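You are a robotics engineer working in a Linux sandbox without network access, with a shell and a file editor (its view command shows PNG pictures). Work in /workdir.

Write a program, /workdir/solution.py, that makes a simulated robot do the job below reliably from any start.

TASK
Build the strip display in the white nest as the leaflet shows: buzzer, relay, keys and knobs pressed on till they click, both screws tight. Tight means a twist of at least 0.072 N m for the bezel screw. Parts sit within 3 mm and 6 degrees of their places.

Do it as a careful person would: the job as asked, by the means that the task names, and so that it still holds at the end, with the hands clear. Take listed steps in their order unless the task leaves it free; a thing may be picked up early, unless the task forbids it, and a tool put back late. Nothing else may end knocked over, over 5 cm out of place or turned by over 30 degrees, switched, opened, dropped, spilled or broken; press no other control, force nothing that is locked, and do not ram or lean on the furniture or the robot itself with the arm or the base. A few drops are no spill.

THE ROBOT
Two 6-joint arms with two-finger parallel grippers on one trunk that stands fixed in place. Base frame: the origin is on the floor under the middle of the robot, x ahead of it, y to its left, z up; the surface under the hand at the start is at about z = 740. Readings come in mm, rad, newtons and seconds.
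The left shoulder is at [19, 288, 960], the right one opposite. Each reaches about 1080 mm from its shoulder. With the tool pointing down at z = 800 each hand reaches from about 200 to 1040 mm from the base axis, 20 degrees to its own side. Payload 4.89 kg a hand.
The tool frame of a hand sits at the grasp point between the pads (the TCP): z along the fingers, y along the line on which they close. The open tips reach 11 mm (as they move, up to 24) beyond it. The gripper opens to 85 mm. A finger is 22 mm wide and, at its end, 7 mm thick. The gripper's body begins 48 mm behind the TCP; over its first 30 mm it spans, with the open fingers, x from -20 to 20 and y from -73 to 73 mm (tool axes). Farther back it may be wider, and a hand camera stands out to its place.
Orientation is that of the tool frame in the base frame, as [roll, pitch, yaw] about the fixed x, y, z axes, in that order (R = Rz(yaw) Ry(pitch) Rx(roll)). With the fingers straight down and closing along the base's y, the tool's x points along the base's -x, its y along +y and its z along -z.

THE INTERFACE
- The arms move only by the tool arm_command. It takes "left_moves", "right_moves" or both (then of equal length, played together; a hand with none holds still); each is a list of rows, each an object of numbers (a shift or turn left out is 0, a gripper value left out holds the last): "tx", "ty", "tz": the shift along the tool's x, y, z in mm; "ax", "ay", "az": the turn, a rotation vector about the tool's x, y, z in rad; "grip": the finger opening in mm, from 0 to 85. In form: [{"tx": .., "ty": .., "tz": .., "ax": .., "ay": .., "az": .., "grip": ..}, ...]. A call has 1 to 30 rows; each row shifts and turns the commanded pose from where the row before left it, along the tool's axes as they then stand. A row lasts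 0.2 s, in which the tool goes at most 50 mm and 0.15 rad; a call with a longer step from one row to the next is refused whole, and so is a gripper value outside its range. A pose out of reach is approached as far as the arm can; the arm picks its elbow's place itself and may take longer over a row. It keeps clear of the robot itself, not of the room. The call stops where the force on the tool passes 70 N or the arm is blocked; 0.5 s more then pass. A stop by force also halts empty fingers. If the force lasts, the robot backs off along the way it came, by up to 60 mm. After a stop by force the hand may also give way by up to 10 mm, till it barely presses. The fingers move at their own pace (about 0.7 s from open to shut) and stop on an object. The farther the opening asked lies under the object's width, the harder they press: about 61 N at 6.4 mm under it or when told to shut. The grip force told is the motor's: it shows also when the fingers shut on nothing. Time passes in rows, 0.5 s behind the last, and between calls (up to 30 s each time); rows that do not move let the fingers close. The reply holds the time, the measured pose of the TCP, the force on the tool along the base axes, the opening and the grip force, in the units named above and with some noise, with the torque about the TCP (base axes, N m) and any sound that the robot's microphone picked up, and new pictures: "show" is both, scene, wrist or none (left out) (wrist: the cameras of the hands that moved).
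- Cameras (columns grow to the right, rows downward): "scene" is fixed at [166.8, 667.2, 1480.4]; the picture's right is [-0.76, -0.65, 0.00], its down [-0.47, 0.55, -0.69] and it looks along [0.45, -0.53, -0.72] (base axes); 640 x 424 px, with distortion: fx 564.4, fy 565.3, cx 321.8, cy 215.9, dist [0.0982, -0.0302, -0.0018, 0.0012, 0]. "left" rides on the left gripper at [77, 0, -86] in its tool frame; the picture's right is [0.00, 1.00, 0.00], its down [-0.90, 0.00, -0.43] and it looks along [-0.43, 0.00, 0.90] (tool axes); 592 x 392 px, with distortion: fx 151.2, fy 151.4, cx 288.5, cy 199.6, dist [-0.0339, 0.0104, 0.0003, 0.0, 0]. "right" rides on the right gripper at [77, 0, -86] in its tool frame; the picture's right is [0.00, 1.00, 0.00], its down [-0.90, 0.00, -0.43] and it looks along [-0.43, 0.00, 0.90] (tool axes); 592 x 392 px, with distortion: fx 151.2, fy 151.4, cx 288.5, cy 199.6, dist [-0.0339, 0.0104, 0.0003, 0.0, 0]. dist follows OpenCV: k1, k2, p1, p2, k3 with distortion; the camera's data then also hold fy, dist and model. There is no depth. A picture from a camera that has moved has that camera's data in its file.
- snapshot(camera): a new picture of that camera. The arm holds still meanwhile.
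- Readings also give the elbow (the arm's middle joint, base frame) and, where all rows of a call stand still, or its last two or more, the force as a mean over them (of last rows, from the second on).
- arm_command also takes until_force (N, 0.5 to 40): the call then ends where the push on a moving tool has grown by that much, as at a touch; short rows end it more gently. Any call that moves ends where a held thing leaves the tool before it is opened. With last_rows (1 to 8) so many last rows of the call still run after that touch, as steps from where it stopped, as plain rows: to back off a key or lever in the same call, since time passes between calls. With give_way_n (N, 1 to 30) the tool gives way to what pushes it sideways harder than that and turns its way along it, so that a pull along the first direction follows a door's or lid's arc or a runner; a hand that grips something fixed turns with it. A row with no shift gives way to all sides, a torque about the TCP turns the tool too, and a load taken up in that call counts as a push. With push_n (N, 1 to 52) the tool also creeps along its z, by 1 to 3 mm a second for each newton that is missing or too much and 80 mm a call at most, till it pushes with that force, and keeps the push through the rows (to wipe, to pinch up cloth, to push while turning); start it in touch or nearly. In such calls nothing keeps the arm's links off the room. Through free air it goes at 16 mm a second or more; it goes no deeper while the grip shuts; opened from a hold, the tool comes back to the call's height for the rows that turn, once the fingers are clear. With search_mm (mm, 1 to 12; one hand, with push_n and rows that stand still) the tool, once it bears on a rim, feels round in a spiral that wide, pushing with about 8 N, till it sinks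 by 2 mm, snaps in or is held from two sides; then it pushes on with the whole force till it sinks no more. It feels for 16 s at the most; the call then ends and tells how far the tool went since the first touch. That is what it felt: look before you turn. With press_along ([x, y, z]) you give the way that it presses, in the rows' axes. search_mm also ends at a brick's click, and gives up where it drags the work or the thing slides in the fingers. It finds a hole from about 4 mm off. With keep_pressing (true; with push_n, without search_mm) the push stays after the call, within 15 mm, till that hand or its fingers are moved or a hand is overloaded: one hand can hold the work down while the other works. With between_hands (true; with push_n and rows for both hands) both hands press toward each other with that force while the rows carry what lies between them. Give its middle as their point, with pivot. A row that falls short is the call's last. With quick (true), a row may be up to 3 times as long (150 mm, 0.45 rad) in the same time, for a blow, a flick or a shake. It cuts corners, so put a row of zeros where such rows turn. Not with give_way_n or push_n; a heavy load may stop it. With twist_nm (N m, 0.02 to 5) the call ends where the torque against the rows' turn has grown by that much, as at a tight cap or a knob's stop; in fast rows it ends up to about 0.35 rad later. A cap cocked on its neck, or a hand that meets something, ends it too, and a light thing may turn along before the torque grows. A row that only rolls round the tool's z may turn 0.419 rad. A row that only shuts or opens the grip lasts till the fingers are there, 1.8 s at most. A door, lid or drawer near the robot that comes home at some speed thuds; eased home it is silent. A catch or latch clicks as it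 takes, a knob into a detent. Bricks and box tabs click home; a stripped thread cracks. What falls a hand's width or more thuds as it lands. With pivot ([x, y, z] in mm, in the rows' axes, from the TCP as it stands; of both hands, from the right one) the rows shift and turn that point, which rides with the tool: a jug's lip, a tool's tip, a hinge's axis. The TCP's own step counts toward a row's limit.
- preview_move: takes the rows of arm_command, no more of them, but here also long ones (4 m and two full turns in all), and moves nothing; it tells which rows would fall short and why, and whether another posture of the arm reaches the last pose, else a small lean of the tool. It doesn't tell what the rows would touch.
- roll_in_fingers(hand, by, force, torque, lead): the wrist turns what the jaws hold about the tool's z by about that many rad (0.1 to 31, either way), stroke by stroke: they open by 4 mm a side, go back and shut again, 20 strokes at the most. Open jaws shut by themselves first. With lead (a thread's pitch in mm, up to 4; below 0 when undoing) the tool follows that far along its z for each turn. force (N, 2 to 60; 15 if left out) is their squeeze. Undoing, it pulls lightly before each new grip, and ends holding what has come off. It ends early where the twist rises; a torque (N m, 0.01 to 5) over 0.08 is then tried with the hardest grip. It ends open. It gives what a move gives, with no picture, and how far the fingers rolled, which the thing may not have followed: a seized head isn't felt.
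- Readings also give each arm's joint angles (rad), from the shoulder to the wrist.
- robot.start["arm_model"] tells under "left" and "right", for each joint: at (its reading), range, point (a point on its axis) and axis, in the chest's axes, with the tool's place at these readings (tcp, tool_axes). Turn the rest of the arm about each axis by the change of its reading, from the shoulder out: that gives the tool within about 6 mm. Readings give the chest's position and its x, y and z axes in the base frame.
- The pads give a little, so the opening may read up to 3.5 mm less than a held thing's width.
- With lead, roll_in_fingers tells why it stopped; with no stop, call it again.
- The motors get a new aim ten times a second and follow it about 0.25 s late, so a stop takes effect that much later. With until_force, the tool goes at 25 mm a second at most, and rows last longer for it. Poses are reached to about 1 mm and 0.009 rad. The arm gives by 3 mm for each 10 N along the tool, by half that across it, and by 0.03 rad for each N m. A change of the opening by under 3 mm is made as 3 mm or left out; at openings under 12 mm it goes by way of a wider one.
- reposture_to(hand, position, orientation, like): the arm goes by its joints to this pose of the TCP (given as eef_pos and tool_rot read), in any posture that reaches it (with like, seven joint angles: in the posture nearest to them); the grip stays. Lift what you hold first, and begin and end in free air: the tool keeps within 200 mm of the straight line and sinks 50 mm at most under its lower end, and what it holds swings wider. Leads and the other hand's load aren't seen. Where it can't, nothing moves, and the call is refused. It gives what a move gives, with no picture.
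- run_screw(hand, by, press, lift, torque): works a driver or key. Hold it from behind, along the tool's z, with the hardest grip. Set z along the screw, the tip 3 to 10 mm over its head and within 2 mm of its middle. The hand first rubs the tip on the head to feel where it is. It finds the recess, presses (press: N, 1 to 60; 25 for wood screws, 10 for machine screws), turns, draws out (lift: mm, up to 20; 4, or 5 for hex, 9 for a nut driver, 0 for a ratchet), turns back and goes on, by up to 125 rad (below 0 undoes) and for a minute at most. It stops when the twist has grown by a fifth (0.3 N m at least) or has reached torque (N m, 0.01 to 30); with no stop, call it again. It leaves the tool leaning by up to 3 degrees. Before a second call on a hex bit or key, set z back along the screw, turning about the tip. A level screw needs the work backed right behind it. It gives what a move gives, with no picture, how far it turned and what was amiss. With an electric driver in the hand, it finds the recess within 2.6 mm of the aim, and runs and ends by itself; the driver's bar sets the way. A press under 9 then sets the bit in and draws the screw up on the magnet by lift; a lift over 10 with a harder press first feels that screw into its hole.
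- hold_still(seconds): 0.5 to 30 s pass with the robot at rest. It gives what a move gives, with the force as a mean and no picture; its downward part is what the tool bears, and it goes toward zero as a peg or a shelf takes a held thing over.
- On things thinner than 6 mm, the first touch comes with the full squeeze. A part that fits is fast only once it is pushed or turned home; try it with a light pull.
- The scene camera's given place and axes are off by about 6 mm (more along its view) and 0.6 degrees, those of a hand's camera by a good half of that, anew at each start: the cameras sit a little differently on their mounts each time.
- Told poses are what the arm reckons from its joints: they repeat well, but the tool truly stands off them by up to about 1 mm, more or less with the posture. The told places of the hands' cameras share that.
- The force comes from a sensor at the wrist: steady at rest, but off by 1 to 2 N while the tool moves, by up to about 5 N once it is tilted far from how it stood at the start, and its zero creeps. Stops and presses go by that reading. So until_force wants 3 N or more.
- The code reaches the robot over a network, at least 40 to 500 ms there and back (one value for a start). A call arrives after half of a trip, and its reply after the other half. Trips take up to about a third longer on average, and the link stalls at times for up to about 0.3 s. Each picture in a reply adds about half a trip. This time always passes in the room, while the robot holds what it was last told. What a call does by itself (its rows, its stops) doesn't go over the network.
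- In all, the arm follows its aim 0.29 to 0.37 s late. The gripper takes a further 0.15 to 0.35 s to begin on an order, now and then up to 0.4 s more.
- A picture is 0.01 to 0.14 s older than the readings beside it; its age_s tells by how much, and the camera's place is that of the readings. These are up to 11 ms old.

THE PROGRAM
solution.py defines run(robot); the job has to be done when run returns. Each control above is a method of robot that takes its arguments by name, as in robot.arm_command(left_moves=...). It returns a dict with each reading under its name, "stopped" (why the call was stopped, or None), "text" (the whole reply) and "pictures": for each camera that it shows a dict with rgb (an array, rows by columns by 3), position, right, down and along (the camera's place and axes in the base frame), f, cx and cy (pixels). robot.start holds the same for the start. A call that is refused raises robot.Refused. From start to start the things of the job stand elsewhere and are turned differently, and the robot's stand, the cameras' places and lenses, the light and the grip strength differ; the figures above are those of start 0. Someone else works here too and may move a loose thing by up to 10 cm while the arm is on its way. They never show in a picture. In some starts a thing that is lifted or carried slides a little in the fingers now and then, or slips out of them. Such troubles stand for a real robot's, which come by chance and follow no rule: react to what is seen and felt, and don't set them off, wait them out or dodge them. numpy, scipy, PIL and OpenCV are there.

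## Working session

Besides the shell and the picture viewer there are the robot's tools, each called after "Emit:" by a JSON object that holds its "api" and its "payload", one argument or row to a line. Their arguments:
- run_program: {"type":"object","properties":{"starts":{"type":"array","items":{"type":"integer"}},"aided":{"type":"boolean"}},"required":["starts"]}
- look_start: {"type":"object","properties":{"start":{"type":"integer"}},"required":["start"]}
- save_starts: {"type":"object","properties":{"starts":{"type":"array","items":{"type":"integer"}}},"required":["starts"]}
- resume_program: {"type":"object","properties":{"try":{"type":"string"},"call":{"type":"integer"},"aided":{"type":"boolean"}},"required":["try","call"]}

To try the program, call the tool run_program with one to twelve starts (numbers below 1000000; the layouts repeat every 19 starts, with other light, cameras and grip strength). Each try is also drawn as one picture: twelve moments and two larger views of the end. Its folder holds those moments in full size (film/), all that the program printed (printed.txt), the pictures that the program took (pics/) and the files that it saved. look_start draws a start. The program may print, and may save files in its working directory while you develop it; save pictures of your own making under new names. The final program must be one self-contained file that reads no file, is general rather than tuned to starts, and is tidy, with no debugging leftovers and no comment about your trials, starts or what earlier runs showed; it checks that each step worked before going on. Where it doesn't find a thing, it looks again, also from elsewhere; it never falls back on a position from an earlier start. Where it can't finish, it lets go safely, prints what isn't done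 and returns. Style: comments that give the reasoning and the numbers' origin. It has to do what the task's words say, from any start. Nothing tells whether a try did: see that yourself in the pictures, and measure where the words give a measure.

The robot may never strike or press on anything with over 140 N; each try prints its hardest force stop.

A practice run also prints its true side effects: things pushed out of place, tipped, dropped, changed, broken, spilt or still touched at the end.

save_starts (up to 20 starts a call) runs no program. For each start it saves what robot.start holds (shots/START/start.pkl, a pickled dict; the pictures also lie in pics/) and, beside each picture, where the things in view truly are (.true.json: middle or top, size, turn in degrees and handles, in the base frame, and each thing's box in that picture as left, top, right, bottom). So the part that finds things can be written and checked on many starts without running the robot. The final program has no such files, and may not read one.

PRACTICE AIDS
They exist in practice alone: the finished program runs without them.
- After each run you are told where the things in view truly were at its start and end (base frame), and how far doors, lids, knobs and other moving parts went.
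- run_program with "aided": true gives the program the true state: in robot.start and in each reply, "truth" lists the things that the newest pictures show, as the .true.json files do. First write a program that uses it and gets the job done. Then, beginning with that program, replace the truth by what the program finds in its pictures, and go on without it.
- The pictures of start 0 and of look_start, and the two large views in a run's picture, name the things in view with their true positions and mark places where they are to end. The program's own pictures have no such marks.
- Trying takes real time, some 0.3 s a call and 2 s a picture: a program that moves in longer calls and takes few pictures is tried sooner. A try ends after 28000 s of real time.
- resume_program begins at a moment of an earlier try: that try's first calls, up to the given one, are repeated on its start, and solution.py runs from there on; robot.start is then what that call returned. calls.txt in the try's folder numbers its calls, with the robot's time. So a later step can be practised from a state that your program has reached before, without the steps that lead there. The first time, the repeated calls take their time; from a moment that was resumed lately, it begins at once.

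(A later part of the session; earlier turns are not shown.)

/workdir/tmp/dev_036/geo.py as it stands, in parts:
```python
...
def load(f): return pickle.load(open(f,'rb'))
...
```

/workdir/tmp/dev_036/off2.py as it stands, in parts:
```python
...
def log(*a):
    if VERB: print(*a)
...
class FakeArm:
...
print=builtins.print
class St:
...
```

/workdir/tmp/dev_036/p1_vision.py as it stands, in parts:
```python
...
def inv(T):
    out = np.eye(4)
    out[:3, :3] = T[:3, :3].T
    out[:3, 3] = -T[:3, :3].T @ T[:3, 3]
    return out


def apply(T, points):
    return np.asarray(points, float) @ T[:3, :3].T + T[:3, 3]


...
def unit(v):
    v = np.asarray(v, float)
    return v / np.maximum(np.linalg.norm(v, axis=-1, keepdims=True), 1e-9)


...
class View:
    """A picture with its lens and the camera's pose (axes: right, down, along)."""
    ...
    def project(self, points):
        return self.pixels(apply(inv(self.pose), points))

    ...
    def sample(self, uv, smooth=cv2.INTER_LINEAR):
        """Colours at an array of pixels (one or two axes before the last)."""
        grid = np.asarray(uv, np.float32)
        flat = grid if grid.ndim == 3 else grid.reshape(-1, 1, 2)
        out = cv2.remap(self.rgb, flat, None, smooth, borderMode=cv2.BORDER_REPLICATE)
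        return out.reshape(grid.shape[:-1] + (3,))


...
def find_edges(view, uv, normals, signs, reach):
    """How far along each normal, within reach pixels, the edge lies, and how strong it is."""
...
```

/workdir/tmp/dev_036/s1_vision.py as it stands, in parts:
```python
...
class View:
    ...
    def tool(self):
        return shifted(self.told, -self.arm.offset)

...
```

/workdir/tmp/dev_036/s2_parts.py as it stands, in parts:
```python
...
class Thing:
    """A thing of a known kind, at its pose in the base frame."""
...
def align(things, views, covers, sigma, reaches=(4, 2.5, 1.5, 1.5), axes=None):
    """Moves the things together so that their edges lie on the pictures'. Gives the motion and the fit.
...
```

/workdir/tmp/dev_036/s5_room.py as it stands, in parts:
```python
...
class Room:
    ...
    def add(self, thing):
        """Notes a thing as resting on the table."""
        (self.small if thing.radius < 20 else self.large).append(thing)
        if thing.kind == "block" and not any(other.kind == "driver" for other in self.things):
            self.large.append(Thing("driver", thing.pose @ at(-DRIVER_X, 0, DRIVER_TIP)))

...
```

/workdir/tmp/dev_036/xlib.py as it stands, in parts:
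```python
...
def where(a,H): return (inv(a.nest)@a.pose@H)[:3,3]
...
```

```bash
cd /workdir; for d in runs/03[2-6]_start*; do echo $d; grep -h -E 'load driver|  screw .*\[' $d/log.txt | sed -E 's/ +/ /g' | cut -c1-130; done 2>/dev/null | head -150; grep -n -A12 '"driver"' dev/s2_parts.py | head -60
```

```text
runs/032_start1
#329 load driver 0 [ 0.5 -0.26 0.77] [ 4.02 2.58 -6.43] 1.0 109
#332 screw the twist has grown True 0.01 0.1 [ 0.9 -0.5 -6.1] [-0.73 -0.3 -9.97] 857.0
#338 load driver 0 [ 0.02 -0.21 0.14] [-1.46 0.26 14.23] 0.99 109
#341 screw the twist has grown True 0.0 0.09 [-0.2 -0.5 -6.4] [-0.72 0.21 -9.79] 896.2
#347 load driver 0 [ 0.13 -0.11 0.03] [-0.9 1.46 5.1 ] 1.0 109
runs/032_start13
runs/032_start2
runs/032_start6
#335 load driver 0 [-1.82 -0.42 3.07] [ 3.51 -4.3 -6.07] 0.86 109
#335 load driver 4 [-1.86 -0.43 -0.66] [ 3.53 -2.84 -5.71] 0.86 109
#335 load driver 8 [-0.44 -0.22 2.82] [ 5.17 20.51 -27.25] 0.74 109
#335 load driver 12 [-1.66 -0.37 1.73] [ 3.76 1.37 -15.46] 0.73 109
#338 screw the twist has grown True -0.01 0.07 [-0.9 -0.5 -5.6] [ -1.45 1.89 -12.04] 939.1
#344 load driver 0 [0.19 0.15 0.69] [-0.17 11.22 0.13] 0.95 109
#347 screw the twist has grown True -0.02 0.1 [-1.4 0.1 -5.6] [ -0.13 1.03 -12.75] 978.2
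#353 load driver 0 [-0.87 0.14 -0.37] [ -1.67 -12.33 1.51] 0.86 109
#353 load driver 4 [-0.86 0.16 -3.94] [-1.39 -8.99 1.04] 0.88 109
#360 load driver 0 [-0.26 0.08 -0.07] [ 0.33 -8.74 -10.6 ] 0.86 109
#360 load driver 4 [-0.26 0.08 -3.7 ] [ 0.16 -6.25 -9.7 ] 0.86 109
#360 load driver 8 [-2.13 0.02 -2.5 ] [ 0.34 -39.33 -6.41] 0.73 109
#360 load driver 12 [-1.93 -0.09 0.12] [ 0.16 -34.74 -0.95] 0.62 109
runs/033_start0
#342 load driver 0 [-0.51 -0.11 1.54] [3.52 0.75 4.73] 0.95 109
#345 screw the twist has grown True 0.03 0.09 [ 1.4 0.4 -4.6] [ -0.02 -0.09 -10.24] 1030.7
#351 load driver 0 [-0.13 -0.11 0.69] [-1.24 1.13 4.19] 0.94 109
#354 screw the twist has grown True 0.02 0.08 [ 0.2 0.7 -4.9] [ -1.33 0.57 -10.93] 1070.4
#360 load driver 0 [-0.04 0.25 0.26] [ 2.4 1.47 -20.63] 0.95 109
runs/034_start21
#329 load driver 0 [-0.36 -0.58 0.36] [ 4.4 2.52 12.92] 0.97 109
#341 screw None True 0.01 0.05600000000000001 [ 0. 0.5 -4.6] [-1.07 0.64 -9.15] 926.5
#349 load driver 0 [ 0.13 -0.14 0.02] [ 2.23 1.38 -1.35] 0.98 109
#361 screw None True 0.022 0.09000000000000001 [-0.1 0.9 -5. ] [-0.17 0.85 -9.15] 982.1
#369 load driver 0 [ 0.26 -0.09 0.09] [-2.73 2.71 9.62] 0.99 109
#381 screw None True 0.0 0.11199999999999999 [ 0. 0.3 -4.9] [-0.08 -0.15 -9.25] 1031.3
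#391 load driver 0 [-0.27 0.06 -0.08] [-0.6 -3.25 -3.83] 1.0 109
runs/034_start22
runs/034_start23
runs/034_start24
runs/034_start26
#303 load driver 0 [-1.7 -0.3 3.36] [ 6.67 0.16 -8.14] 0.86 109
#303 load driver 4 [-1.74 -0.32 -0.31] [ 6.78 1.68 -8.03] 0.86 109
#303 load driver 8 [-2.74 -0.1 -1.43] [ 8.06 -12.92 -25.94] 0.73 109
#303 load driver 12 [-2.3 -0.51 0.92] [ 6.7 -6.65 -2.99] 0.65 109
#315 screw None True 0.01 0.019999999999999997 [-0.5 0.6 -5.3] [ -1.86 0.05 -12.14] 820.1
#323 load driver 0 [-0.37 -0.02 -0.21] [-0.4 -5.34 3.3 ] 0.85 109
#323 load driver 4 [-0.16 0.01 -3.6 ] [-0.4 0.83 3.14] 0.85 109
#323 load driver 8 [-1.2 0.16 -0.83] [ 1.31 -17.49 -10.91] 0.65 109
#323 load driver 12 [-0.94 -0.08 -1.58] [ 0.66 -11.62 3.53] 0.67 109
#335 screw None True -0.028000000000000004 0.072 [-0.4 0.4 -5.2] [ -1.68 0.71 -11.84] 877.0
#345 load driver 0 [ 0.62 -0.08 0.74] [-1.51 10.26 14.19] 0.9 109
#357 screw None True 0.006 0.082 [ 0.1 0.4 -5. ] [ -0.75 0.19 -12.58] 928.1
#367 load driver 0 [-0.71 0.03 -0.92] [ -0.33 -12.08 -1.82] 0.86 109
#367 load driver 4 [-0.7 0.03 -4.52] [-0.36 -9.37 -0.65] 0.86 109
#367 load driver 8 [-1.22 -0.06 1.28] [ 0.51 -18.41 -0.15] 0.63 109
#367 load driver 12 [-1.74 -0.05 -1.45] [ 0.72 -25. -0.64] 0.62 109
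runs/034_start28
#305 load driver 0 [ 0.03 -0.16 0.37] [ 2.4 3.11 24.5 ] 1.0 109
#317 screw None True 0.012 0.039999999999999994 [ 0.6 -0.3 -5.2] [ 0.38 -0.11 -8.87] 866.5
#325 load driver 0 [ 0.08 0.01 -0.13] [-2.01 -0.9 0.99] 0.99 109
#337 screw None True 0.01 0.05 [ 0.8 -0.4 -5.4] [ 0.67 -0.06 -9.04] 950.5
#345 load driver 0 [ 0.07 0.05 -0.05] [-1.49 0.49 0.7 ] 0.99 109
#357 screw None True 0.002 0.08 [ 0.3 -0.1 -5.2] [ 0.77 0.69 -9.18] 1030.5
#367 load driver 0 [0.2 0.02 0.13] [-0.58 3.14 0.25] 1.0 109
#379 screw None True 0.002 0.06200000000000001 [ 0.4 -0.6 -5.8] [-0.31 0.11 -9.12] 1085.8
#387 load driver 0 [-0.05 0.08 -0.09] [-0.62 -2.02 -3.66] 0.99 109
#399 screw None True 0.0 0.06999999999999999 [ 0.5 -0.1 -5.9] [-0.48 0. -9.31] 1143.4
#407 load driver 0 [-0.14 0.04 0.12] [-0.44 0.66 -2.28] 1.0 109
runs/034_start29
runs/034_start32
runs/035_start30
#320 load driver 0 0 [ 0.04 -0.41 -0.21] [ 4.81 3.83 17.15] 0.99 109
#326 screw the twist has grown click -0.0275 0.1 [ 1. -0.6 -4.6] [-0.49 -0.15 -8.99] 845.9
#335 load driver 0 0 [ 0.23 -0.13 0.29] [1.25 4.37 5.59] 0.99 109
#341 screw the twist has grown click -0.005 0.07 [ 0.7 -0.4 -4.6] [-1.36 -0.39 -9.66] 890.8
#350 load driver 0 0 [-0.24 -0.1 0.12] [ 0.8 -1.68 1.19] 0.99 109
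runs/035_start31
runs/035_start33
#309 load driver 0 0 [-1.93 -0.39 2.58] [ 10.5 -8.85 -10.81] 0.85 109
#315 screw the twist has grown click 0.022500000000000003 0.09 [ 0.4 0. -5.9] [ -0.86 2.03 -11.4 ] 819.8
#324 load driver 0 0 [0.2 0.01 0.9 ] [ 1.94 4.03 -3.75] 0.85 109
#330 screw the twist has grown click, click 0.04 0.14 [ 0. -0.2 -5.9] [ 0.16 2.02 -12.45] 857.2
#339 load driver 0 0 [ 0.26 -0.02 0.61] [-1.97 7.49 10.23] 0.88 109
#345 screw the twist has grown click 0.04750000000000001 0.13 [ 0.3 0.2 -6. ] [ -0.98 1.66 -12.79] 903.1
#354 load driver 0 0 [-0.94 -0.01 -0.9 ] [ -4.28 -14.96 14.07] 0.85 109
runs/035_start41
runs/035_start42
#348 load driver 0 0 [-2.27 -0.04 1.53] [ 0.47 -7.49 11.57] 0.9 109
#354 screw the twist has grown click 0.015000000000000001 0.13 [ 0.2 -0.6 -5.4] [ -1.2 1.13 -10.65] 993.1
#363 load driver 0 0 [0.44 0.04 1.48] [ 1.14 10.72 -6.28] 0.91 109
#369 screw the twist has grown click 0.025 0.15 [ 0. -0.3 -5.1] [ -0.63 0.84 -11.82] 1036.2
#380 load driver 0 0 [-0.72 0.12 -0.7 ] [ 0.38 -11.56 -6.32] 0.83 109
runs/035_start43
#310 load driver 0 0 [-0.95 0.03 2.85] [-2.62 7.2 10.96] 0.94 109
#316 screw the twist has grown click 0.005 0.05 [ 0.5 -0.1 -6. ] [ 0.62 -0.14 -11.62] 929.0
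#325 load driver 0 0 [0.11 0.06 0.2 ] [ 4.12 -0.93 -15.44] 0.94 109
#331 screw the twist has grown click, click 0.005 0.09 [-0.6 0.3 -5.8] [ 0.78 -0.46 -11.83] 972.7
#340 load driver 0 0 [-0.07 -0.02 0.04] [-4.44 -2.19 13.72] 0.92 109
#346 screw the twist has grown click -0.005 0.11 [-0.7 0.6 -6.3] [ 0.45 -0.59 -12.16] 1021.5
#355 load driver 0 0 [-0.18 -0.07 -0.62] [-0.16 -5.45 8.81] 0.88 109
runs/035_start48
runs/035_start51
runs/036_start34
#353 load driver 0 0 [ 0.15 -0.11 3.02] [ 4.57 -0.66 -25.06] 0.99 109
#359 screw the twist has grown click -0.015 0.09 [ 0. -0.9 -5.1] [-0.56 -0.92 -9.31] 988.2
#368 load driver 0 0 [ 0.06 -0.03 0.21] [0.03 2.24 3.06] 0.99 109
#374 screw the twist has grown click 0.0 0.1 [-0.1 -0.8 -4.8] [-1.08 -0.25 -9.34] 1034.5
#383 load driver 0 0 [-0.1 -0.03 -0.07] [ 0.78 -1.36 -0.7 ] 0.99 109
runs/036_start35
#317 load driver 0 0 [-0.33 -0.64 0.25] [ 3.53 1.8 37.41] 0.95 109
#323 screw the twist has grown click -0.0175 0.08 [ 0.1 1. -5.7] [-0.54 0.53 -9.23] 828.2
#332 load driver 0 0 [ 0.58 -0.16 0.84] [ 0.09 8.19 -3.12] 1.0 109
#338 screw the twist has grown click 0.0025 0.1 [ 0.4 0.7 -5.9] [-0.58 -0.18 -9.88] 870.2
#347 load driver 0 0 [-0.52 0.01 -0.37] [-0.63 -9.01 -1.93] 0.93 109
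runs/036_start36
#356 load driver 0 0 [-0.23 -0.57 -0.1 ] [ 3.68 -7.93 9.97] 0.98 109
#362 screw the twist has grown click 0.02 0.13 [ 0. -0.1 -6. ] [ 0.2 1.73 -9.2 ] 981.6
#371 load driver 0 0 [ 0.17 -0.05 0.09] [-0.46 2.37 8.27] 0.99 109
#377 screw the twist has grown click 0.015 0.05 [-0.3 0. -6.1] [ 0.05 1.54 -8.89] 1028.4
#386 load driver 0 0 [0.08 0.07 0.23] [-0.72 2.43 -0.29] 0.98 109
#392 screw the twist has grown click 0.025 0.12 [-0.7 0. -5.8] [ 0.27 1.23 -9.41] 1072.4
#401 load driver 0 0 [-0.03 0.09 -0.38] [-1.37 -1.72 0.09] 1.0 109
runs/036_start37
#347 load driver 0 0 [-1.7 -0.34 2.71] [ 4.32 -2.54 -15.6 ] 0.86 109
#353 screw the twist has grown click 0.045 0.12 [-1.2 0.9 -5.9] [ 0.03 1.11 -11.48] 893.6
#362 load driver 0 0 [-2.5 0.01 0.11] [ -2.71 -49.28 16.19] 0.88 109
#368 screw the bit has found no recess 0.0475 0.02 [-0.6 0.8 -3.4] [-0.82 -2.77 -5.73] 979.9
#375 load driver 0 0 [-0.18 0.18 0.26] [-0.55 0.2 -2.46] 0.88 109
#381 screw the bit has found no recess 0.02 -0.01 [-0.5 0.5 -3.2] [-1.16 -2.16 -6.09] 1064.3
#388 load driver 0 0 [ 0.04 -0.18 0.2 ] [-0.25 -0.08 5.55] 0.88 109
#394 screw the bit has found no recess 0.02 0.0 [-0.4 0.7 -3.6] [ 0.38 -4.72 -4.59] 1150.6
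#401 load driver 0 0 [-0.12 0.03 -0.1 ] [-0.86 -1.01 2.91] 0.88 109
#407 screw the bit has found no recess 0.027500000000000004 0.0 [-0.5 0.5 -3. ] [-1.79 0.48 -6.6 ] 1237.8
#414 load driver 0 0 [2.46 0.1 3.79] [-1.4 47.63 -3.23] 0.86 109
#427 load driver 0 0 [0.51 0.48 3.8 ] [-9.15 31.98 7.22] 0.93 109
#433 screw the twist has grown click 0.022500000000000003 0.06 [-0.5 1. -5.2] [ 0.71 1.52 -12.66] 1312.5
#442 load driver 0 0 [0.11 0.25 0.14] [-3.18 1.6 -6. ] 0.96 109
#448 screw the twist has grown click, click 0.0075 0.13 [-0.4 1.7 -4.7] [ -0.4 0.94 -12.81] 1379.1
#459 load driver 0 0 [-0.28 0.17 -0.53] [-2.97 -7.35 -1.15] 0.87 109
runs/036_start38
#296 load driver 0 0 [-0.48 -0.43 0.32] [ 1.9 -1.62 23.21] 0.98 109
#302 screw the twist has grown click 0.01 0.11 [-0.4 0.4 -5.5] [-0.61 0.22 -9.51] 818.4
#311 load driver 0 0 [ 0.36 -0.21 0.65] [0.26 5.7 2.83] 0.98 109
#317 screw the twist has grown click 0.0125 0.05 [-0.3 0.2 -5.2] [-1.36 -0.4 -9.97] 862.4
#326 load driver 0 0 [ 0.08 0.03 -0.08] [ 0.65 2.16 -1.59] 1.0 109
#332 screw the twist has grown click, click 0.02 0.12 [-0.4 0.2 -5.7] [-1.12 -0.17 -9.89] 900.8
#341 load driver 0 0 [-0.36 -0.03 -0.31] [-0.17 -5.41 1.82] 0.96 109
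runs/036_start50
runs/036_start60
#339 load driver 0 0 [-0.54 -0.07 0.76] [ 7.65 -4.88 -11.73] 0.91 109
99:    "bezel": bezel_shape(), "block": block_shape(), "driver": driver_shape(), "leaflet": leaflet_shape(),
100-    "holder": Shape(2.0).box(0, 0, 0, 13, 90, 40),
101-    "buzzer": round_shape(7, 10), "spacer": round_shape(6, 11).circle(0, 0, 11, 2.5),
102-    "relay": Shape(1.0).box(0, 0, 0, 10, 17, 13, "top foot side"), "knob": round_shape(11.3, 15, "").circle(0, 0, 15, 10.5),
103-    "screw": round_shape(2, 16, "side").cylinder(0, 0, 16, 20, 4.5, "top foot"),
104-    **{key: round_shape(5.5, 24) for key in SWITCHES}, "lump": round_shape(9, 15),
105-}
106-
107-# How a thing lies on its side: its pose over the spot under its middle, with its top toward x. A screw rests on
108-# head and tip, so its axis rises by 9 degrees; its spot is under the head.
109-LYING = {
110-    "screw": at(z=4.7) @ pitched(math.radians(81)) @ at(z=-18),
111-    **{kind: at(z=SHAPES[kind].bounds[1][1]) @ pitched(PI / 2) @ at(z=-SHAPES[kind].bounds[1][2] / 2, yaw=PI / 2)
```

```bash
cd /workdir; sed -n 1,98p dev/s2_parts.py; cat tmp/pics.py; rm -f tmp/o.png; python3 tmp/pics.py 036_start37:347:190,60,390,300:4 036_start34:353:190,60,390,300:4
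```

```text
# ----------------------------------------------------------------------------------------------
# The things. Sizes and tints are measured on the things themselves. Each has its origin under its
# middle, z up and x along the strip, away from the orange tab.
# ----------------------------------------------------------------------------------------------

TABLE = 740.0
NEST_TOP = 12.0
PINS = [(-70.0, -15.0), (-70.0, 15.0), (32.0, -15.0), (32.0, 15.0)]
SWITCHES = {"red key": (50.0, 12.0), "blue key": (50.0, -12.0), "white key": (67.0, 0.0)}
BUZZER_PEG, RELAY_PEG, SCREEN_X = -52.0, -27.5, -19.0
SHAFT_X, SCREW_X = 92.0, 112.0
DRIVER_X, DRIVER_TIP = 42.0, 5.0        # the drivers stand this far from their block's middle, this high
LEAFLET_LEAN = 0.54


def nest_shape():
    s = Shape().box(0, 0, 0, NEST_TOP, 299, 95).rect(-128.5, 0, NEST_TOP, 12, 22)
    for j in (-1, 1):
        for i in (-1, 1):
            s.box(i * 86.7, j * 32.7, NEST_TOP, 17, 62.6, 13.3, "")
        s.box(-129, j * 18.2, NEST_TOP, 17, 13, 13.8, "")
    return s.box(129, 0, NEST_TOP, 17, 13, 50, "")


def housing_shape():
    s = Shape(2.0).rect(0, 0, 13.6, 239.6, 48.2, sign=1).box(-127.5, 0, 0, 8.3, 11, 18)
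    s.box(0, 0, 0, 2, 241, 50, "")
    for i in (-1, 1):
        s.box(0, i * 24.1, 0, 13.5, 241.6, 2, "").box(i * 119.8, 0, 0, 13.5, 2, 50.2, "")
        s.cylinder(i * SCREW_X, 0, 2, 30.8, 5.35).circle(i * SCREW_X, 0, 30.8, 2.1)
    for x, y in PINS:
        s.cylinder(x, y, 2, 28, 2, "")
    for x in (-97, -35, 60, 97):        # the ribs under the board
        s.line((x, -17, 9), (x, 17, 9), sign=1)
    return s


def board_shape():
    s = Shape(2.0).box(0, 0, 0, 2, 208, 42.7).box(2.9, 0, 2, 12.1, 22.2, 16.2)
    s.cylinder(BUZZER_PEG, 0, 2, 7.5, 2.3).box(RELAY_PEG, 0, 2, 6, 10.3, 6.1)
    for x, y in SWITCHES.values():
        s.box(x, y, 2, 5.4, 8.6, 8.6)
    for i in (-1, 1):
        s.box(i * SHAFT_X, 0, 2, 8.1, 12.2, 12.2).cylinder(i * SHAFT_X, 0, 8.1, 34, 2.8, "")
    for x, y in PINS:
        s.circle(x, y, 2, 2.35)
    return s


def screen_shape():
    s = Shape(2.0).box(0, 0, 0, 7.5, 114, 43).rect(0, 0, 8, 92, 37.6)
    for x, y in PINS:
        s.circle(x - SCREEN_X, y, 7.5, 2.5)
    return s


def bezel_shape():
    s = Shape(2.0).box(0, 0, 0, 25, 248.3, 57.8, "outline").rect(SCREEN_X, 0, 25, 88, 33.7)
    for x, y in SWITCHES.values():
        s.circle(x, y, 25, 6.5)
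    for i in (-1, 1):
        s.circle(i * SHAFT_X, 0, 25, 4.2).circle(i * SCREW_X, 0, 25, 2.66)
    return s


def block_shape():
    """The tool block, with the hand driver that stays in it."""
    return Shape(4.0).box(0, 0, 0, 70, 190, 70, "top side").cylinder(DRIVER_X, 0, 70, 197, 16, "")


def driver_shape():
    """The electric driver, from its tip up. Its body is rounded; the black panels and the cross on top are sharp."""
    s = Shape(2.0).box(0, 0, 114, 221, 42, 42, "").cylinder(0, 0, 78, 114, 15, "").cylinder(0, 0, 0, 78, 3, "")
    for i in (-1, 1):
        s.line((i * 2, 0, 221.6), (i * 7, 0, 221.6), sign=1).line((0, i * 2, 221.6), (0, i * 7, 221.6), sign=1)
        for z in (118, 128.4, 191.7):
            s.line((i * 21.3, -13.1, z), (i * 21.3, 13.1, z))
        for y in (-13.1, 13.1):
            s.line((i * 21.3, y, 128.4), (i * 21.3, y, 191.7))
    return s


def leaflet_shape():
    """The leaflet's stand, as steps under the leaning face. The origin is on its front edge."""
    s = Shape(6.0, padding=13)
    back, top = 265 * math.tan(LEAFLET_LEAN), 265
    s.line((0, -209, 0), (0, 209, 0)).line((0, -209, 0), (back, -209, top)).line((0, 209, 0), (back, 209, top))
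    for share in np.arange(1, 25) / 24:
        s.box(back * share + 100, 0, 0, top * share, 200, 418, "")
    return s


def round_shape(radius, height, edges="top foot side"):
    return Shape(1.0).cylinder(0, 0, 0, height, radius, edges)


SHAPES = {
    "nest": nest_shape(), "housing": housing_shape(), "board": board_shape(), "screen": screen_shape(),
"pics.py run:call:x0,y0,x1,y1:zoom ... -> tmp/o.png with model overlay (append :r for raw)"
exec(open('/workdir/dev/off2.py').read())
ims=[]
for a in sys.argv[1:]:
    f=a.split(':'); s=St(f[0],int(f[1])); roi=tuple(map(int,f[2].split(','))) if len(f)>2 and f[2] else None; z=float(f[3]) if len(f)>3 else 1
    im=draw(s.view,[] if f[-1]=='r' else s.things,z,roi,s.things); cv2.putText(im,f[0][4:]+':'+f[1],(4,16),0,.55,(0,255,255),2); ims.append(im)
rows=[[]]
for im in ims:
    if sum(i.shape[1] for i in rows[-1])+im.shape[1]>1800: rows.append([])
    rows[-1].append(im)
W=max(sum(i.shape[1] for i in r) for r in rows); out=[]
for r in rows:
    H=max(i.shape[0] for i in r); r=np.hstack([np.pad(i,((0,H-i.shape[0]),(0,0),(0,0))) for i in r]); out.append(np.pad(r,((0,0),(0,W-r.shape[1]),(0,0))))
cv2.imwrite('/workdir/tmp/o.png',np.vstack(out))
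```

View /workdir/tmp/o.png

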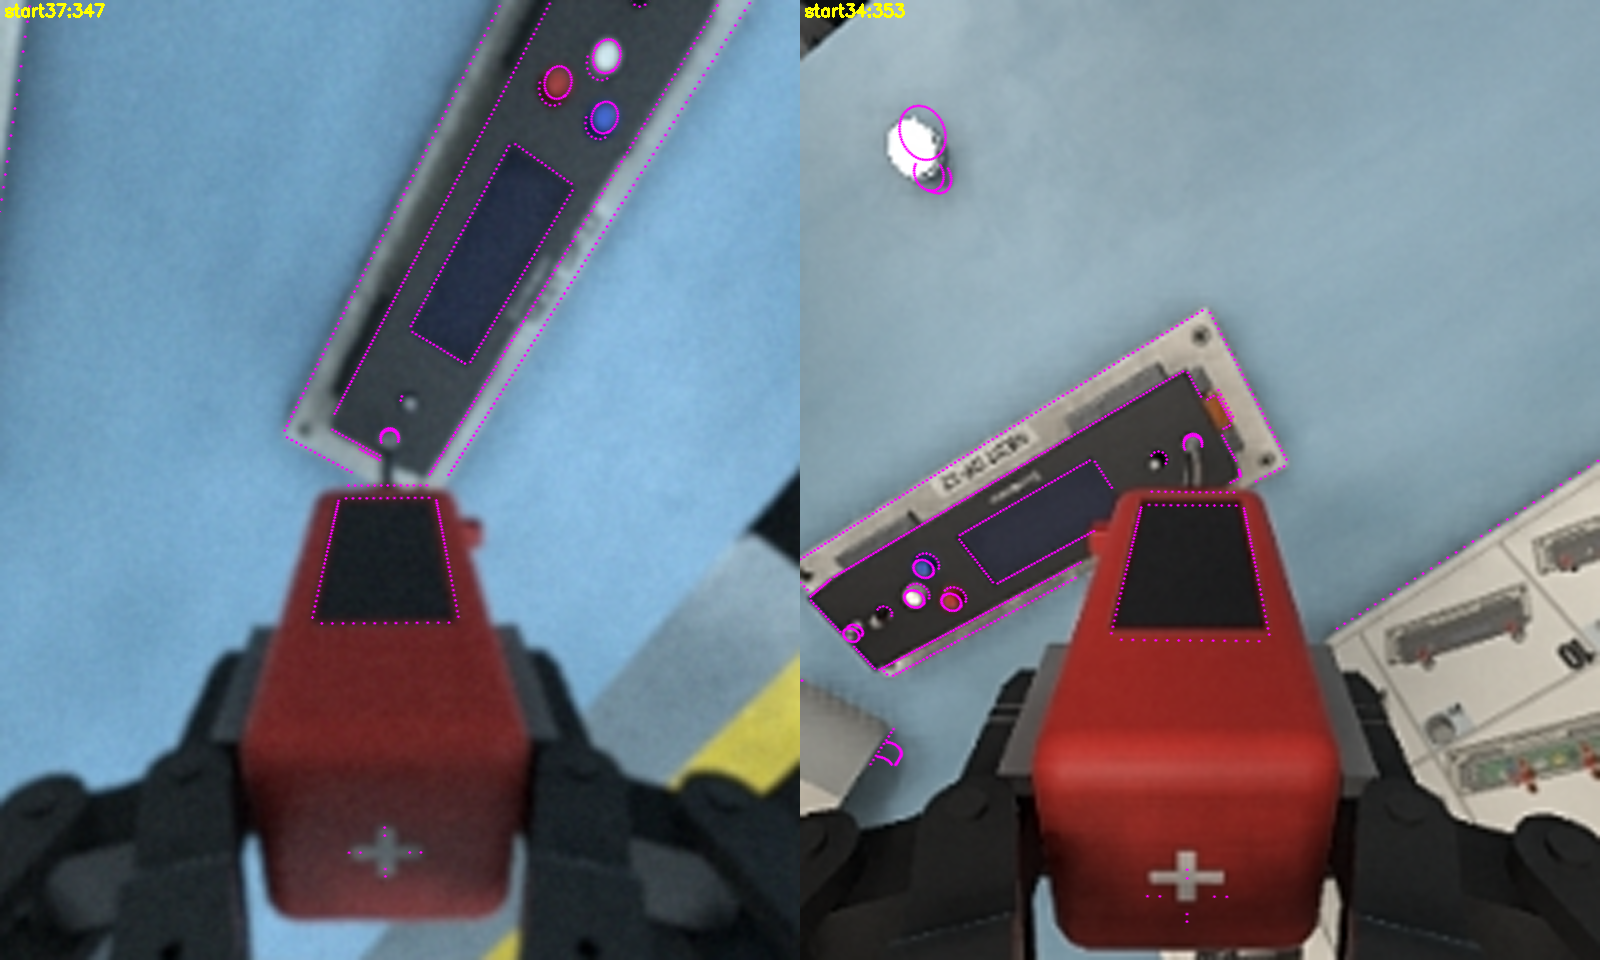

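```bash
cd /workdir; cat > tmp/drv.py <<'E'
exec(open('/workdir/dev/off2.py').read())
import re
VERB=False
out=[]
for d in sorted(glob.glob('/workdir/runs/03[2-6]_start*')):
    if not os.path.exists(d+'/log.txt') or '033' in d: continue
    L=open(d+'/log.txt').read().split('\n')
    ns=sorted({int(l.split()[0][1:]) for l in L if 'load driver' in l})
    if not ns: continue
    run=os.path.basename(d)
    for n in ns:
        s=St(run,n); v=s.view
        depth=[l for l in L if re.match(r'#\d+ +screw .*\[',l) and n<int(l.split()[0][1:])<n+14]
        out.append(dict(run=run,n=n,rgb=v.rgb.astype(np.uint8),focal=v.focal,centre=v.centre,dist=v.dist,told=v.told,side=v.arm.side,mount=v.arm.mount,offset=v.arm.offset,hold=s.hold,res=depth[:1]))
    St.cache.clear()
pickle.dump(out,open('/workdir/tmp/drv.pkl','wb')); print(len(out))
E
python3 tmp/drv.py
cat > tmp/drv2.py <<'E'
exec(open('/workdir/dev/off2.py').read())
D=pickle.load(open('/workdir/tmp/drv.pkl','rb'))
def mkview(d):
    a=FakeArm(d['side']); a.mount,a.offset=d['mount'],d['offset']
    v=View(dict(rgb=d['rgb'],f=d['focal'][0],fy=d['focal'][1],cx=d['centre'][0]+.5,cy=d['centre'][1]+.5,dist=d['dist']),a,d['told'],42); return v
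if __name__=='__main__':
  seen=set()
  for d in D:
    if d['run'] in seen: continue
    seen.add(d['run']); v=mkview(d); P=v.tool@d['hold']; sx=np.sign(apply(inv(P),v.eye)[0])
    row=[]
    for g in (1,2.2):
        v.rgb=(255*(d['rgb']/255.)**g).astype(np.float32)*(1 if g==1 else 3)
        res=[]
        for a,b in (((21.3,-13.1,135),(21.3,-13.1,185)),((21.3,13.1,185),(21.3,13.1,135)),((21.3,-9,191.7),(21.3,9,191.7)),((21.3,9,128.4),(21.3,-9,128.4))):
            p=np.linspace(a,b,12)*(sx,sx,1); uv=v.project(apply(P,p)); t=unit(uv[-1]-uv[0]); nrm=np.tile([-t[1],t[0]],(12,1))
            c=v.project(apply(P,(sx*21.3,0,160))); nrm*=np.sign((c-uv[5])@nrm[0])
            o,s=find_edges(v,uv,nrm,np.zeros(12),2.5); res.append(np.median(o))
        row+=[(res[0]+res[1])/2,res[2],res[3],np.median(s)]
    print(d['run'],d['n'],np.round(row,2),d['res'][0][-30:] if d['res'] else '')
E
python3 tmp/drv2.py
```

```text
64
032_start1 329 [ 0.01  0.92 -0.74 17.54 -0.29  0.71 -0.8  15.73] 6.1] [-0.73 -0.3  -9.97] 857.0
032_start6 335 [ 0.42  0.67  0.   15.95 -0.12  0.02  0.   23.01] ] [ -1.45   1.89 -12.04] 939.1
034_start21 329 [ 0.15 -0.51 -0.15 18.88 -0.08 -0.6  -0.36 23.95] 4.6] [-1.07  0.64 -9.15] 926.5
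034_start26 303 [ 0.42  0.39 -1.21 29.92 -0.03 -0.14 -0.62 39.41] ] [ -1.86   0.05 -12.14] 820.1
034_start28 305 [ 0.2  -0.02 -0.35 21.68 -0.1  -0.12 -0.53 28.94] 5.2] [ 0.38 -0.11 -8.87] 866.5
035_start30 320 [ 0.2  -0.49 -0.07 23.1  -0.06 -0.62 -0.13 27.98] 4.6] [-0.49 -0.15 -8.99] 845.9
035_start33 309 [ 0.35  0.44 -1.66 25.99 -0.14 -0.11 -0.46 22.97] ] [ -0.86   2.03 -11.4 ] 819.8
035_start42 348 [ 0.61 -0.66 -1.31 37.91  0.07 -1.18 -1.68 84.31] ] [ -1.2    1.13 -10.65] 993.1
035_start43 310 [ 0.44  0.28 -0.02 16.2  -0.05 -0.24 -0.37 19.26] ] [  0.62  -0.14 -11.62] 929.0
036_start34 353 [ 0.02 -1.63 -1.43 30.   -0.21  2.38 -1.58 50.77] 5.1] [-0.56 -0.92 -9.31] 988.2
036_start35 317 [ 0.19 -0.54 -0.12 14.75 -0.07 -0.84 -0.25 13.72] 5.7] [-0.54  0.53 -9.23] 828.2
036_start36 356 [-0.    0.61 -0.21 17.09 -0.22  0.41 -0.41 18.28] 6. ] [ 0.2   1.73 -9.2 ] 981.6
036_start37 347 [ 0.42  0.35 -1.87 32.61 -0.11 -0.17  0.    8.02] ] [  0.03   1.11 -11.48] 893.6
036_start38 296 [ 0.16 -0.13 -0.29 23.71 -0.09 -0.49 -0.34 31.04] 5.5] [-0.61  0.22 -9.51] 818.4
036_start60 339 [ 0.17  0.54 -1.52 44.46 -0.12  0.28  0.    0.  ] 6.4] [-0.15  2.29 -9.93] 900.2
036_start70 384 [ 0.12  0.37 -0.27 14.73 -0.27 -0.01 -0.46 15.88] . ] [-1.14  1.34 -9.27] 1058.4
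```

```bash
cd /workdir; cat tmp/recal.py | head -40; cat > tmp/lin.py <<'E'
def find_edges_lin(view, uv, normals, signs, reach):
    if not len(uv):
        return np.zeros(0), np.zeros(0)
    s = np.arange(-reach - 3, reach + 3.01, 0.25)
    across = uv[:, None] + s[None, :, None] * normals[:, None]
    along = np.c_[normals[:, 1], -normals[:, 0]][:, None]
    profile = sum(sample(view.rgb, across + k * along, cv2.INTER_CUBIC) for k in (-0.8, 0, 0.8)) / 3
    def steepness(levels):
        return 4 * np.sqrt((ndimage.gaussian_filter1d(levels, 2.0, axis=1, order=1) ** 2).mean(2))
    ridge = -32 * ndimage.gaussian_filter1d(profile.mean(2), 3.2, axis=1, order=2)
    strength = np.where(signs[:, None] == 1, ridge, steepness(profile))
    peak = np.zeros_like(strength, bool)
    peak[:, 1:-1] = (strength[:, 1:-1] >= strength[:, :-2]) & (strength[:, 1:-1] > strength[:, 2:])
    score = np.where(peak & (np.abs(s) <= reach), np.sqrt(np.maximum(strength, 0)) * np.exp(-(s / reach) ** 2), 0)
    best, rows = np.clip(score.argmax(1), 4, len(s) - 5), np.arange(len(uv))
    found, top = score[rows, best] > 0, strength[rows, best]
    true = np.where(signs[:, None] == 1, ridge, steepness(np.maximum(profile,0) ** GAMMA))
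    near = np.where(abs(s - s[best, None]) < LIM, true, -np.inf).argmax(1)
    left, mid, right = (true[rows, near + k] for k in (-1, 0, 1))
    offset = s[near] + np.clip(0.125 * (left - right) / np.minimum(left - 2 * mid + right, -1e-6), -0.125, 0.125)
    return np.where(found, offset, 0), np.where(found, top, 0)
GAMMA,LIM=2.0,0.8
find_edges_old=find_edges
E
cat > tmp/drv3.py <<'E'
src=open('/workdir/tmp/drv2.py').read(); exec(src[:src.index("if __name__")]); exec(open('/workdir/tmp/lin.py').read())
first={}
for d in D:
    first.setdefault(d['run'],d['hold']); v=mkview(d); row=''
    for fe in (find_edges_old,find_edges_lin):
        find_edges=fe
        th=Thing('driver',v.tool@first[d['run']])
        m,f=align([th],[v],[],(1.5,0.5,2,0.005,0.03,0.02),(3,2.5,1.5,1.5),v.tool)
        tip=(inv(v.tool)@m@th.pose)[:3,3]-first[d['run']][:3,3]
        row+=' tip %5.1f %5.1f %5.1f sw %4.0f sh %.2f |'%(*tip,1000*f.values[4],f.share)
    print(d['run'],d['n'],row,d['res'][0][-30:-6] if d['res'] else '')
E
python3 tmp/drv3.py
```

```text
def recal(S):
    "calibrate again with the present code"
    nest=S.get('nest')
    for side in ('right','left'):
        V=[v for n,v in S.views.items() if 13<=n<=29 and v.arm.side==side]; arm=V[0].arm
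        if getattr(arm,'done',0): return
        def scene(x):
            m=TOLD_MOUNT@frame(x[:3],x[3:6])
            return [(v,nest.shape,inv(v.tool@m)@shifted(nest.pose,(*x[6:8],0))@at(yaw=x[8]),[(v.hand,inv(m))]) for v in V]
        x=fit(scene,[4,4,4,.01,.01,.01,3,3,.02],(10,7,4,2.5,1.5,1.5)).values; arm.mount=TOLD_MOUNT@frame(x[:3],x[3:6]); arm.done=1
032_start1 329  tip   0.8  -0.7   0.8 sw    3 sh 1.00 | tip   1.6  -0.3   0.1 sw    5 sh 1.00 | 6.1] [-0.73 -0.3  -9.97]
032_start1 338  tip   0.8  -0.5   0.9 sw    3 sh 1.00 | tip   1.3  -0.3   0.2 sw    3 sh 1.00 | 6.4] [-0.72  0.21 -9.79]
032_start1 347  tip   1.1  -0.4   0.9 sw    4 sh 1.00 | tip   2.4  -0.2   0.4 sw    9 sh 1.00 | 
032_start6 335  tip  -2.3  -0.8   3.1 sw   -4 sh 0.86 | tip  -0.7  -0.8  -0.0 sw   -4 sh 0.92 | ] [ -1.45   1.89 -12.04]
032_start6 344  tip  -0.9  -0.4   3.6 sw    6 sh 0.96 | tip  -0.5  -0.4   0.3 sw   -1 sh 1.00 | ] [ -0.13   1.03 -12.75]
032_start6 353  tip  -3.3  -0.1   2.9 sw   -8 sh 0.86 | tip  -1.0   0.1   0.5 sw   -3 sh 0.92 | 
032_start6 360  tip  -3.9  -0.2   3.5 sw  -12 sh 0.87 | tip  -1.7  -0.4   0.5 sw   -9 sh 0.92 | 
034_start21 329  tip  -0.1  -1.1   0.4 sw    2 sh 0.97 | tip   0.7  -0.9  -0.2 sw    5 sh 0.96 | 4.6] [-1.07  0.64 -9.15]
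034_start21 349  tip   0.2  -1.3   0.4 sw    4 sh 0.99 | tip   1.1  -1.2  -0.8 sw    5 sh 0.97 | 5. ] [-0.17  0.85 -9.15]
034_start21 369  tip   0.8  -0.7   0.5 sw    7 sh 0.99 | tip   1.8  -0.5  -0.2 sw   10 sh 0.99 | .9] [-0.08 -0.15 -9.25] 
034_start21 391  tip   0.2  -0.9   0.3 sw    3 sh 1.00 | tip   1.1  -0.9  -0.5 sw    6 sh 0.99 | 
034_start26 303  tip  -1.7  -1.0   3.4 sw    0 sh 0.86 | tip  -0.7  -1.3  -0.1 sw   -4 sh 0.92 | ] [ -1.86   0.05 -12.14]
034_start26 323  tip  -2.7  -0.7   2.9 sw   -6 sh 0.85 | tip  -1.0  -0.8  -0.2 sw   -5 sh 0.91 | ] [ -1.68   0.71 -11.84]
034_start26 345  tip  -0.8  -0.5   3.6 sw    4 sh 0.90 | tip  -0.4  -0.7  -0.1 sw   -2 sh 0.96 | ] [ -0.75   0.19 -12.58]
034_start26 367  tip  -3.2  -0.5   2.4 sw  -10 sh 0.85 | tip  -0.9  -0.5  -0.1 sw   -5 sh 0.91 | 
034_start28 305  tip   0.4  -0.4   0.4 sw    3 sh 1.00 | tip   1.3  -0.3  -0.1 sw    6 sh 1.00 | 5.2] [ 0.38 -0.11 -8.87]
034_start28 325  tip   0.4   0.1   0.3 sw    2 sh 1.00 | tip   1.2   0.1  -0.4 sw    4 sh 1.00 | 5.4] [ 0.67 -0.06 -9.04]
034_start28 345  tip   0.5   0.2   0.2 sw    3 sh 0.99 | tip   1.3   0.3  -0.5 sw    5 sh 0.99 | .2] [ 0.77  0.69 -9.18] 
034_start28 367  tip   1.0   0.2   0.4 sw    6 sh 1.00 | tip   2.1   0.4  -0.2 sw   10 sh 1.00 | .8] [-0.31  0.11 -9.12] 
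034_start28 387  tip   0.7   0.4   0.2 sw    4 sh 0.99 | tip   1.6   0.4  -0.3 sw    6 sh 1.00 | .9] [-0.48  0.   -9.31] 
034_start28 407  tip   0.7   0.4   0.4 sw    4 sh 1.00 | tip   1.7   0.4  -0.2 sw    7 sh 1.00 | 
035_start30 320  tip   0.5  -0.9  -0.2 sw    4 sh 0.99 | tip   1.1  -0.8  -0.7 sw    5 sh 0.99 | 4.6] [-0.49 -0.15 -8.99]
035_start30 335  tip   1.1  -0.8   0.1 sw    8 sh 0.99 | tip   1.7  -0.7  -0.5 sw    9 sh 0.99 | 4.6] [-1.36 -0.39 -9.66]
035_start30 350  tip   0.7  -0.9   0.2 sw    6 sh 0.99 | tip   1.4  -0.8  -0.5 sw    8 sh 0.99 | 
035_start33 309  tip  -3.0  -1.6   2.5 sw   -9 sh 0.85 | tip  -0.6  -1.3   0.3 sw   -3 sh 0.89 | ] [ -0.86   2.03 -11.4 ]
035_start33 324  tip  -2.3  -1.3   3.3 sw   -6 sh 0.86 | tip  -1.3  -1.2   0.1 sw   -8 sh 0.90 | ] [  0.16   2.02 -12.45]
035_start33 339  tip  -1.2  -0.7   3.9 sw    2 sh 0.88 | tip  -0.4  -0.7   0.5 sw   -2 sh 0.94 | ] [ -0.98   1.66 -12.79]
035_start33 354  tip  -3.8  -0.6   2.9 sw  -13 sh 0.85 | tip  -1.7  -0.6   0.2 sw   -9 sh 0.90 | 
035_start42 348  tip  -3.1  -0.1   1.5 sw   -8 sh 0.91 | tip  -0.9  -0.1  -0.0 sw   -1 sh 0.89 | ] [ -1.2    1.13 -10.65]
035_start42 363  tip  -1.4  -0.1   2.7 sw    3 sh 0.92 | tip   0.2  -0.0   0.5 sw    5 sh 0.94 |  [ -0.63   0.84 -11.82] 
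035_start42 380  tip  -3.4  -0.0   1.8 sw   -9 sh 0.87 | tip  -1.5   0.1  -0.0 sw   -5 sh 0.88 | 
035_start43 310  tip  -0.2   0.3   2.9 sw    7 sh 0.94 | tip   0.3   0.2   0.2 sw    2 sh 0.98 | ] [  0.62  -0.14 -11.62]
035_start43 325  tip  -0.2   0.2   2.9 sw    5 sh 0.94 | tip   0.3   0.0   0.1 sw    1 sh 0.98 | ] [  0.78  -0.46 -11.83]
035_start43 340  tip  -0.5   0.4   2.9 sw    4 sh 0.92 | tip   0.9   0.4   0.0 sw    3 sh 0.96 |  [  0.45  -0.59 -12.16] 
035_start43 355  tip  -1.5   0.3   2.2 sw   -3 sh 0.88 | tip   0.0   0.3  -0.2 sw   -2 sh 0.93 | 
036_start34 353  tip   0.1  -0.6   3.1 sw   -1 sh 0.99 | tip   0.8  -0.7   2.2 sw    1 sh 0.98 | 5.1] [-0.56 -0.92 -9.31]
036_start34 368  tip   0.3  -0.6   3.2 sw    1 sh 0.98 | tip   1.1  -0.6   2.6 sw    4 sh 0.98 | .8] [-1.08 -0.25 -9.34] 
036_start34 383  tip   0.1  -0.7   3.1 sw   -0 sh 1.00 | tip   0.9  -0.7   2.3 sw    2 sh 0.98 | 
036_start35 317  tip  -0.1  -1.0   0.3 sw    2 sh 0.95 | tip   1.1  -0.9  -0.3 sw    6 sh 0.94 | 5.7] [-0.54  0.53 -9.23]
036_start35 332  tip   1.3  -0.6   1.0 sw    9 sh 1.00 | tip   2.0  -0.4   0.4 sw   11 sh 1.00 | 5.9] [-0.58 -0.18 -9.88]
036_start35 347  tip  -0.5  -0.4   0.6 sw   -1 sh 0.93 | tip   1.0  -0.3   0.2 sw    5 sh 0.93 | 
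036_start36 356  tip  -1.1  -1.0  -0.1 sw   -8 sh 0.98 | tip  -0.3  -1.0  -1.0 sw   -6 sh 0.99 | 6. ] [ 0.2   1.73 -9.2 ]
036_start36 371  tip  -0.4  -0.5   0.2 sw   -4 sh 0.99 | tip   0.2  -0.5  -0.9 sw   -4 sh 0.99 | .1] [ 0.05  1.54 -8.89] 
036_start36 386  tip  -0.3  -0.4   0.3 sw   -3 sh 0.97 | tip   0.2  -0.4  -0.9 sw   -3 sh 0.99 | .8] [ 0.27  1.23 -9.41] 
036_start36 401  tip  -0.5  -0.2  -0.1 sw   -5 sh 1.00 | tip   0.3  -0.2  -0.9 sw   -3 sh 1.00 | 
036_start37 347  tip  -2.0  -0.8   2.7 sw   -3 sh 0.86 | tip  -0.1  -1.0   0.1 sw    0 sh 0.91 | ] [  0.03   1.11 -11.48]
036_start37 362  tip   0.1   0.2   7.6 sw   10 sh 0.96 | tip   0.7   0.1   4.3 sw    5 sh 1.00 | 3.4] [-0.82 -2.77 -5.73]
036_start37 375  tip   0.1  -0.0   7.8 sw   11 sh 0.96 | tip   0.6  -0.0   4.5 sw    5 sh 0.99 | .2] [-1.16 -2.16 -6.09] 
036_start37 388  tip   0.1  -0.0   7.9 sw   11 sh 0.95 | tip   0.9   0.1   4.4 sw    6 sh 1.00 | .6] [ 0.38 -4.72 -4.59] 
036_start37 401  tip   0.2   0.1   8.1 sw   12 sh 0.95 | tip   0.9  -0.0   4.6 sw    7 sh 1.00 | . ] [-1.79  0.48 -6.6 ] 
036_start37 414  tip  -2.3   0.1   6.2 sw   -6 sh 0.87 | tip   0.3   0.2   4.5 sw    3 sh 0.91 | 
036_start37 427  tip   2.4   1.1   4.0 sw   23 sh 0.93 | tip   3.4   1.5   0.4 sw   19 sh 0.96 |  [  0.71   1.52 -12.66] 
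036_start37 442  tip   2.6   1.0   3.8 sw   24 sh 0.96 | tip   3.2   1.2   0.5 sw   18 sh 1.00 |  [ -0.4    0.94 -12.81] 
036_start37 459  tip   1.2   1.3   3.2 sw   15 sh 0.87 | tip   2.9   1.3   0.3 sw   16 sh 0.92 | 
036_start38 296  tip  -0.7  -0.7   0.3 sw   -2 sh 0.98 | tip   0.8  -0.5  -0.1 sw    4 sh 0.96 | 5.5] [-0.61  0.22 -9.51]
036_start38 311  tip   0.4  -0.5   0.9 sw    4 sh 0.99 | tip   1.1  -0.8  -0.1 sw    5 sh 1.00 | 5.2] [-1.36 -0.4  -9.97]
036_start38 326  tip   0.7  -0.5   0.9 sw    6 sh 1.00 | tip   1.1  -0.4  -0.1 sw    6 sh 1.00 | 5.7] [-1.12 -0.17 -9.89]
036_start38 341  tip  -0.5  -0.4   0.5 sw   -0 sh 0.96 | tip   0.6  -0.4  -0.3 sw    3 sh 0.90 | 
036_start60 339  tip  -1.1  -0.9   0.8 sw   -5 sh 0.91 | tip  -0.4  -0.9  -0.4 sw   -5 sh 0.91 | 6.4] [-0.15  2.29 -9.93]
036_start60 354  tip   1.0  -0.6   1.5 sw    8 sh 1.00 | tip   1.1  -0.5   0.0 sw    5 sh 1.00 | ] [ -0.1    0.32 -10.53]
036_start60 369  tip  -1.0  -0.2   1.0 sw   -4 sh 0.90 | tip   0.1  -0.3  -0.4 sw   -2 sh 0.91 | 
036_start70 384  tip  -1.3  -1.2   0.0 sw   -7 sh 0.97 | tip   1.4  -1.1  -0.2 sw    6 sh 0.96 | . ] [-1.14  1.34 -9.27] 
036_start70 399  tip  -0.3  -1.1   0.4 sw   -1 sh 0.95 | tip   1.5  -1.0  -0.3 sw    6 sh 0.97 | .1] [ 0.09  0.73 -9.5 ] 
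036_start70 416  tip  -0.3  -1.1   0.6 sw   -1 sh 0.98 | tip   1.7  -1.0   0.1 sw    8 sh 0.94 | 
```

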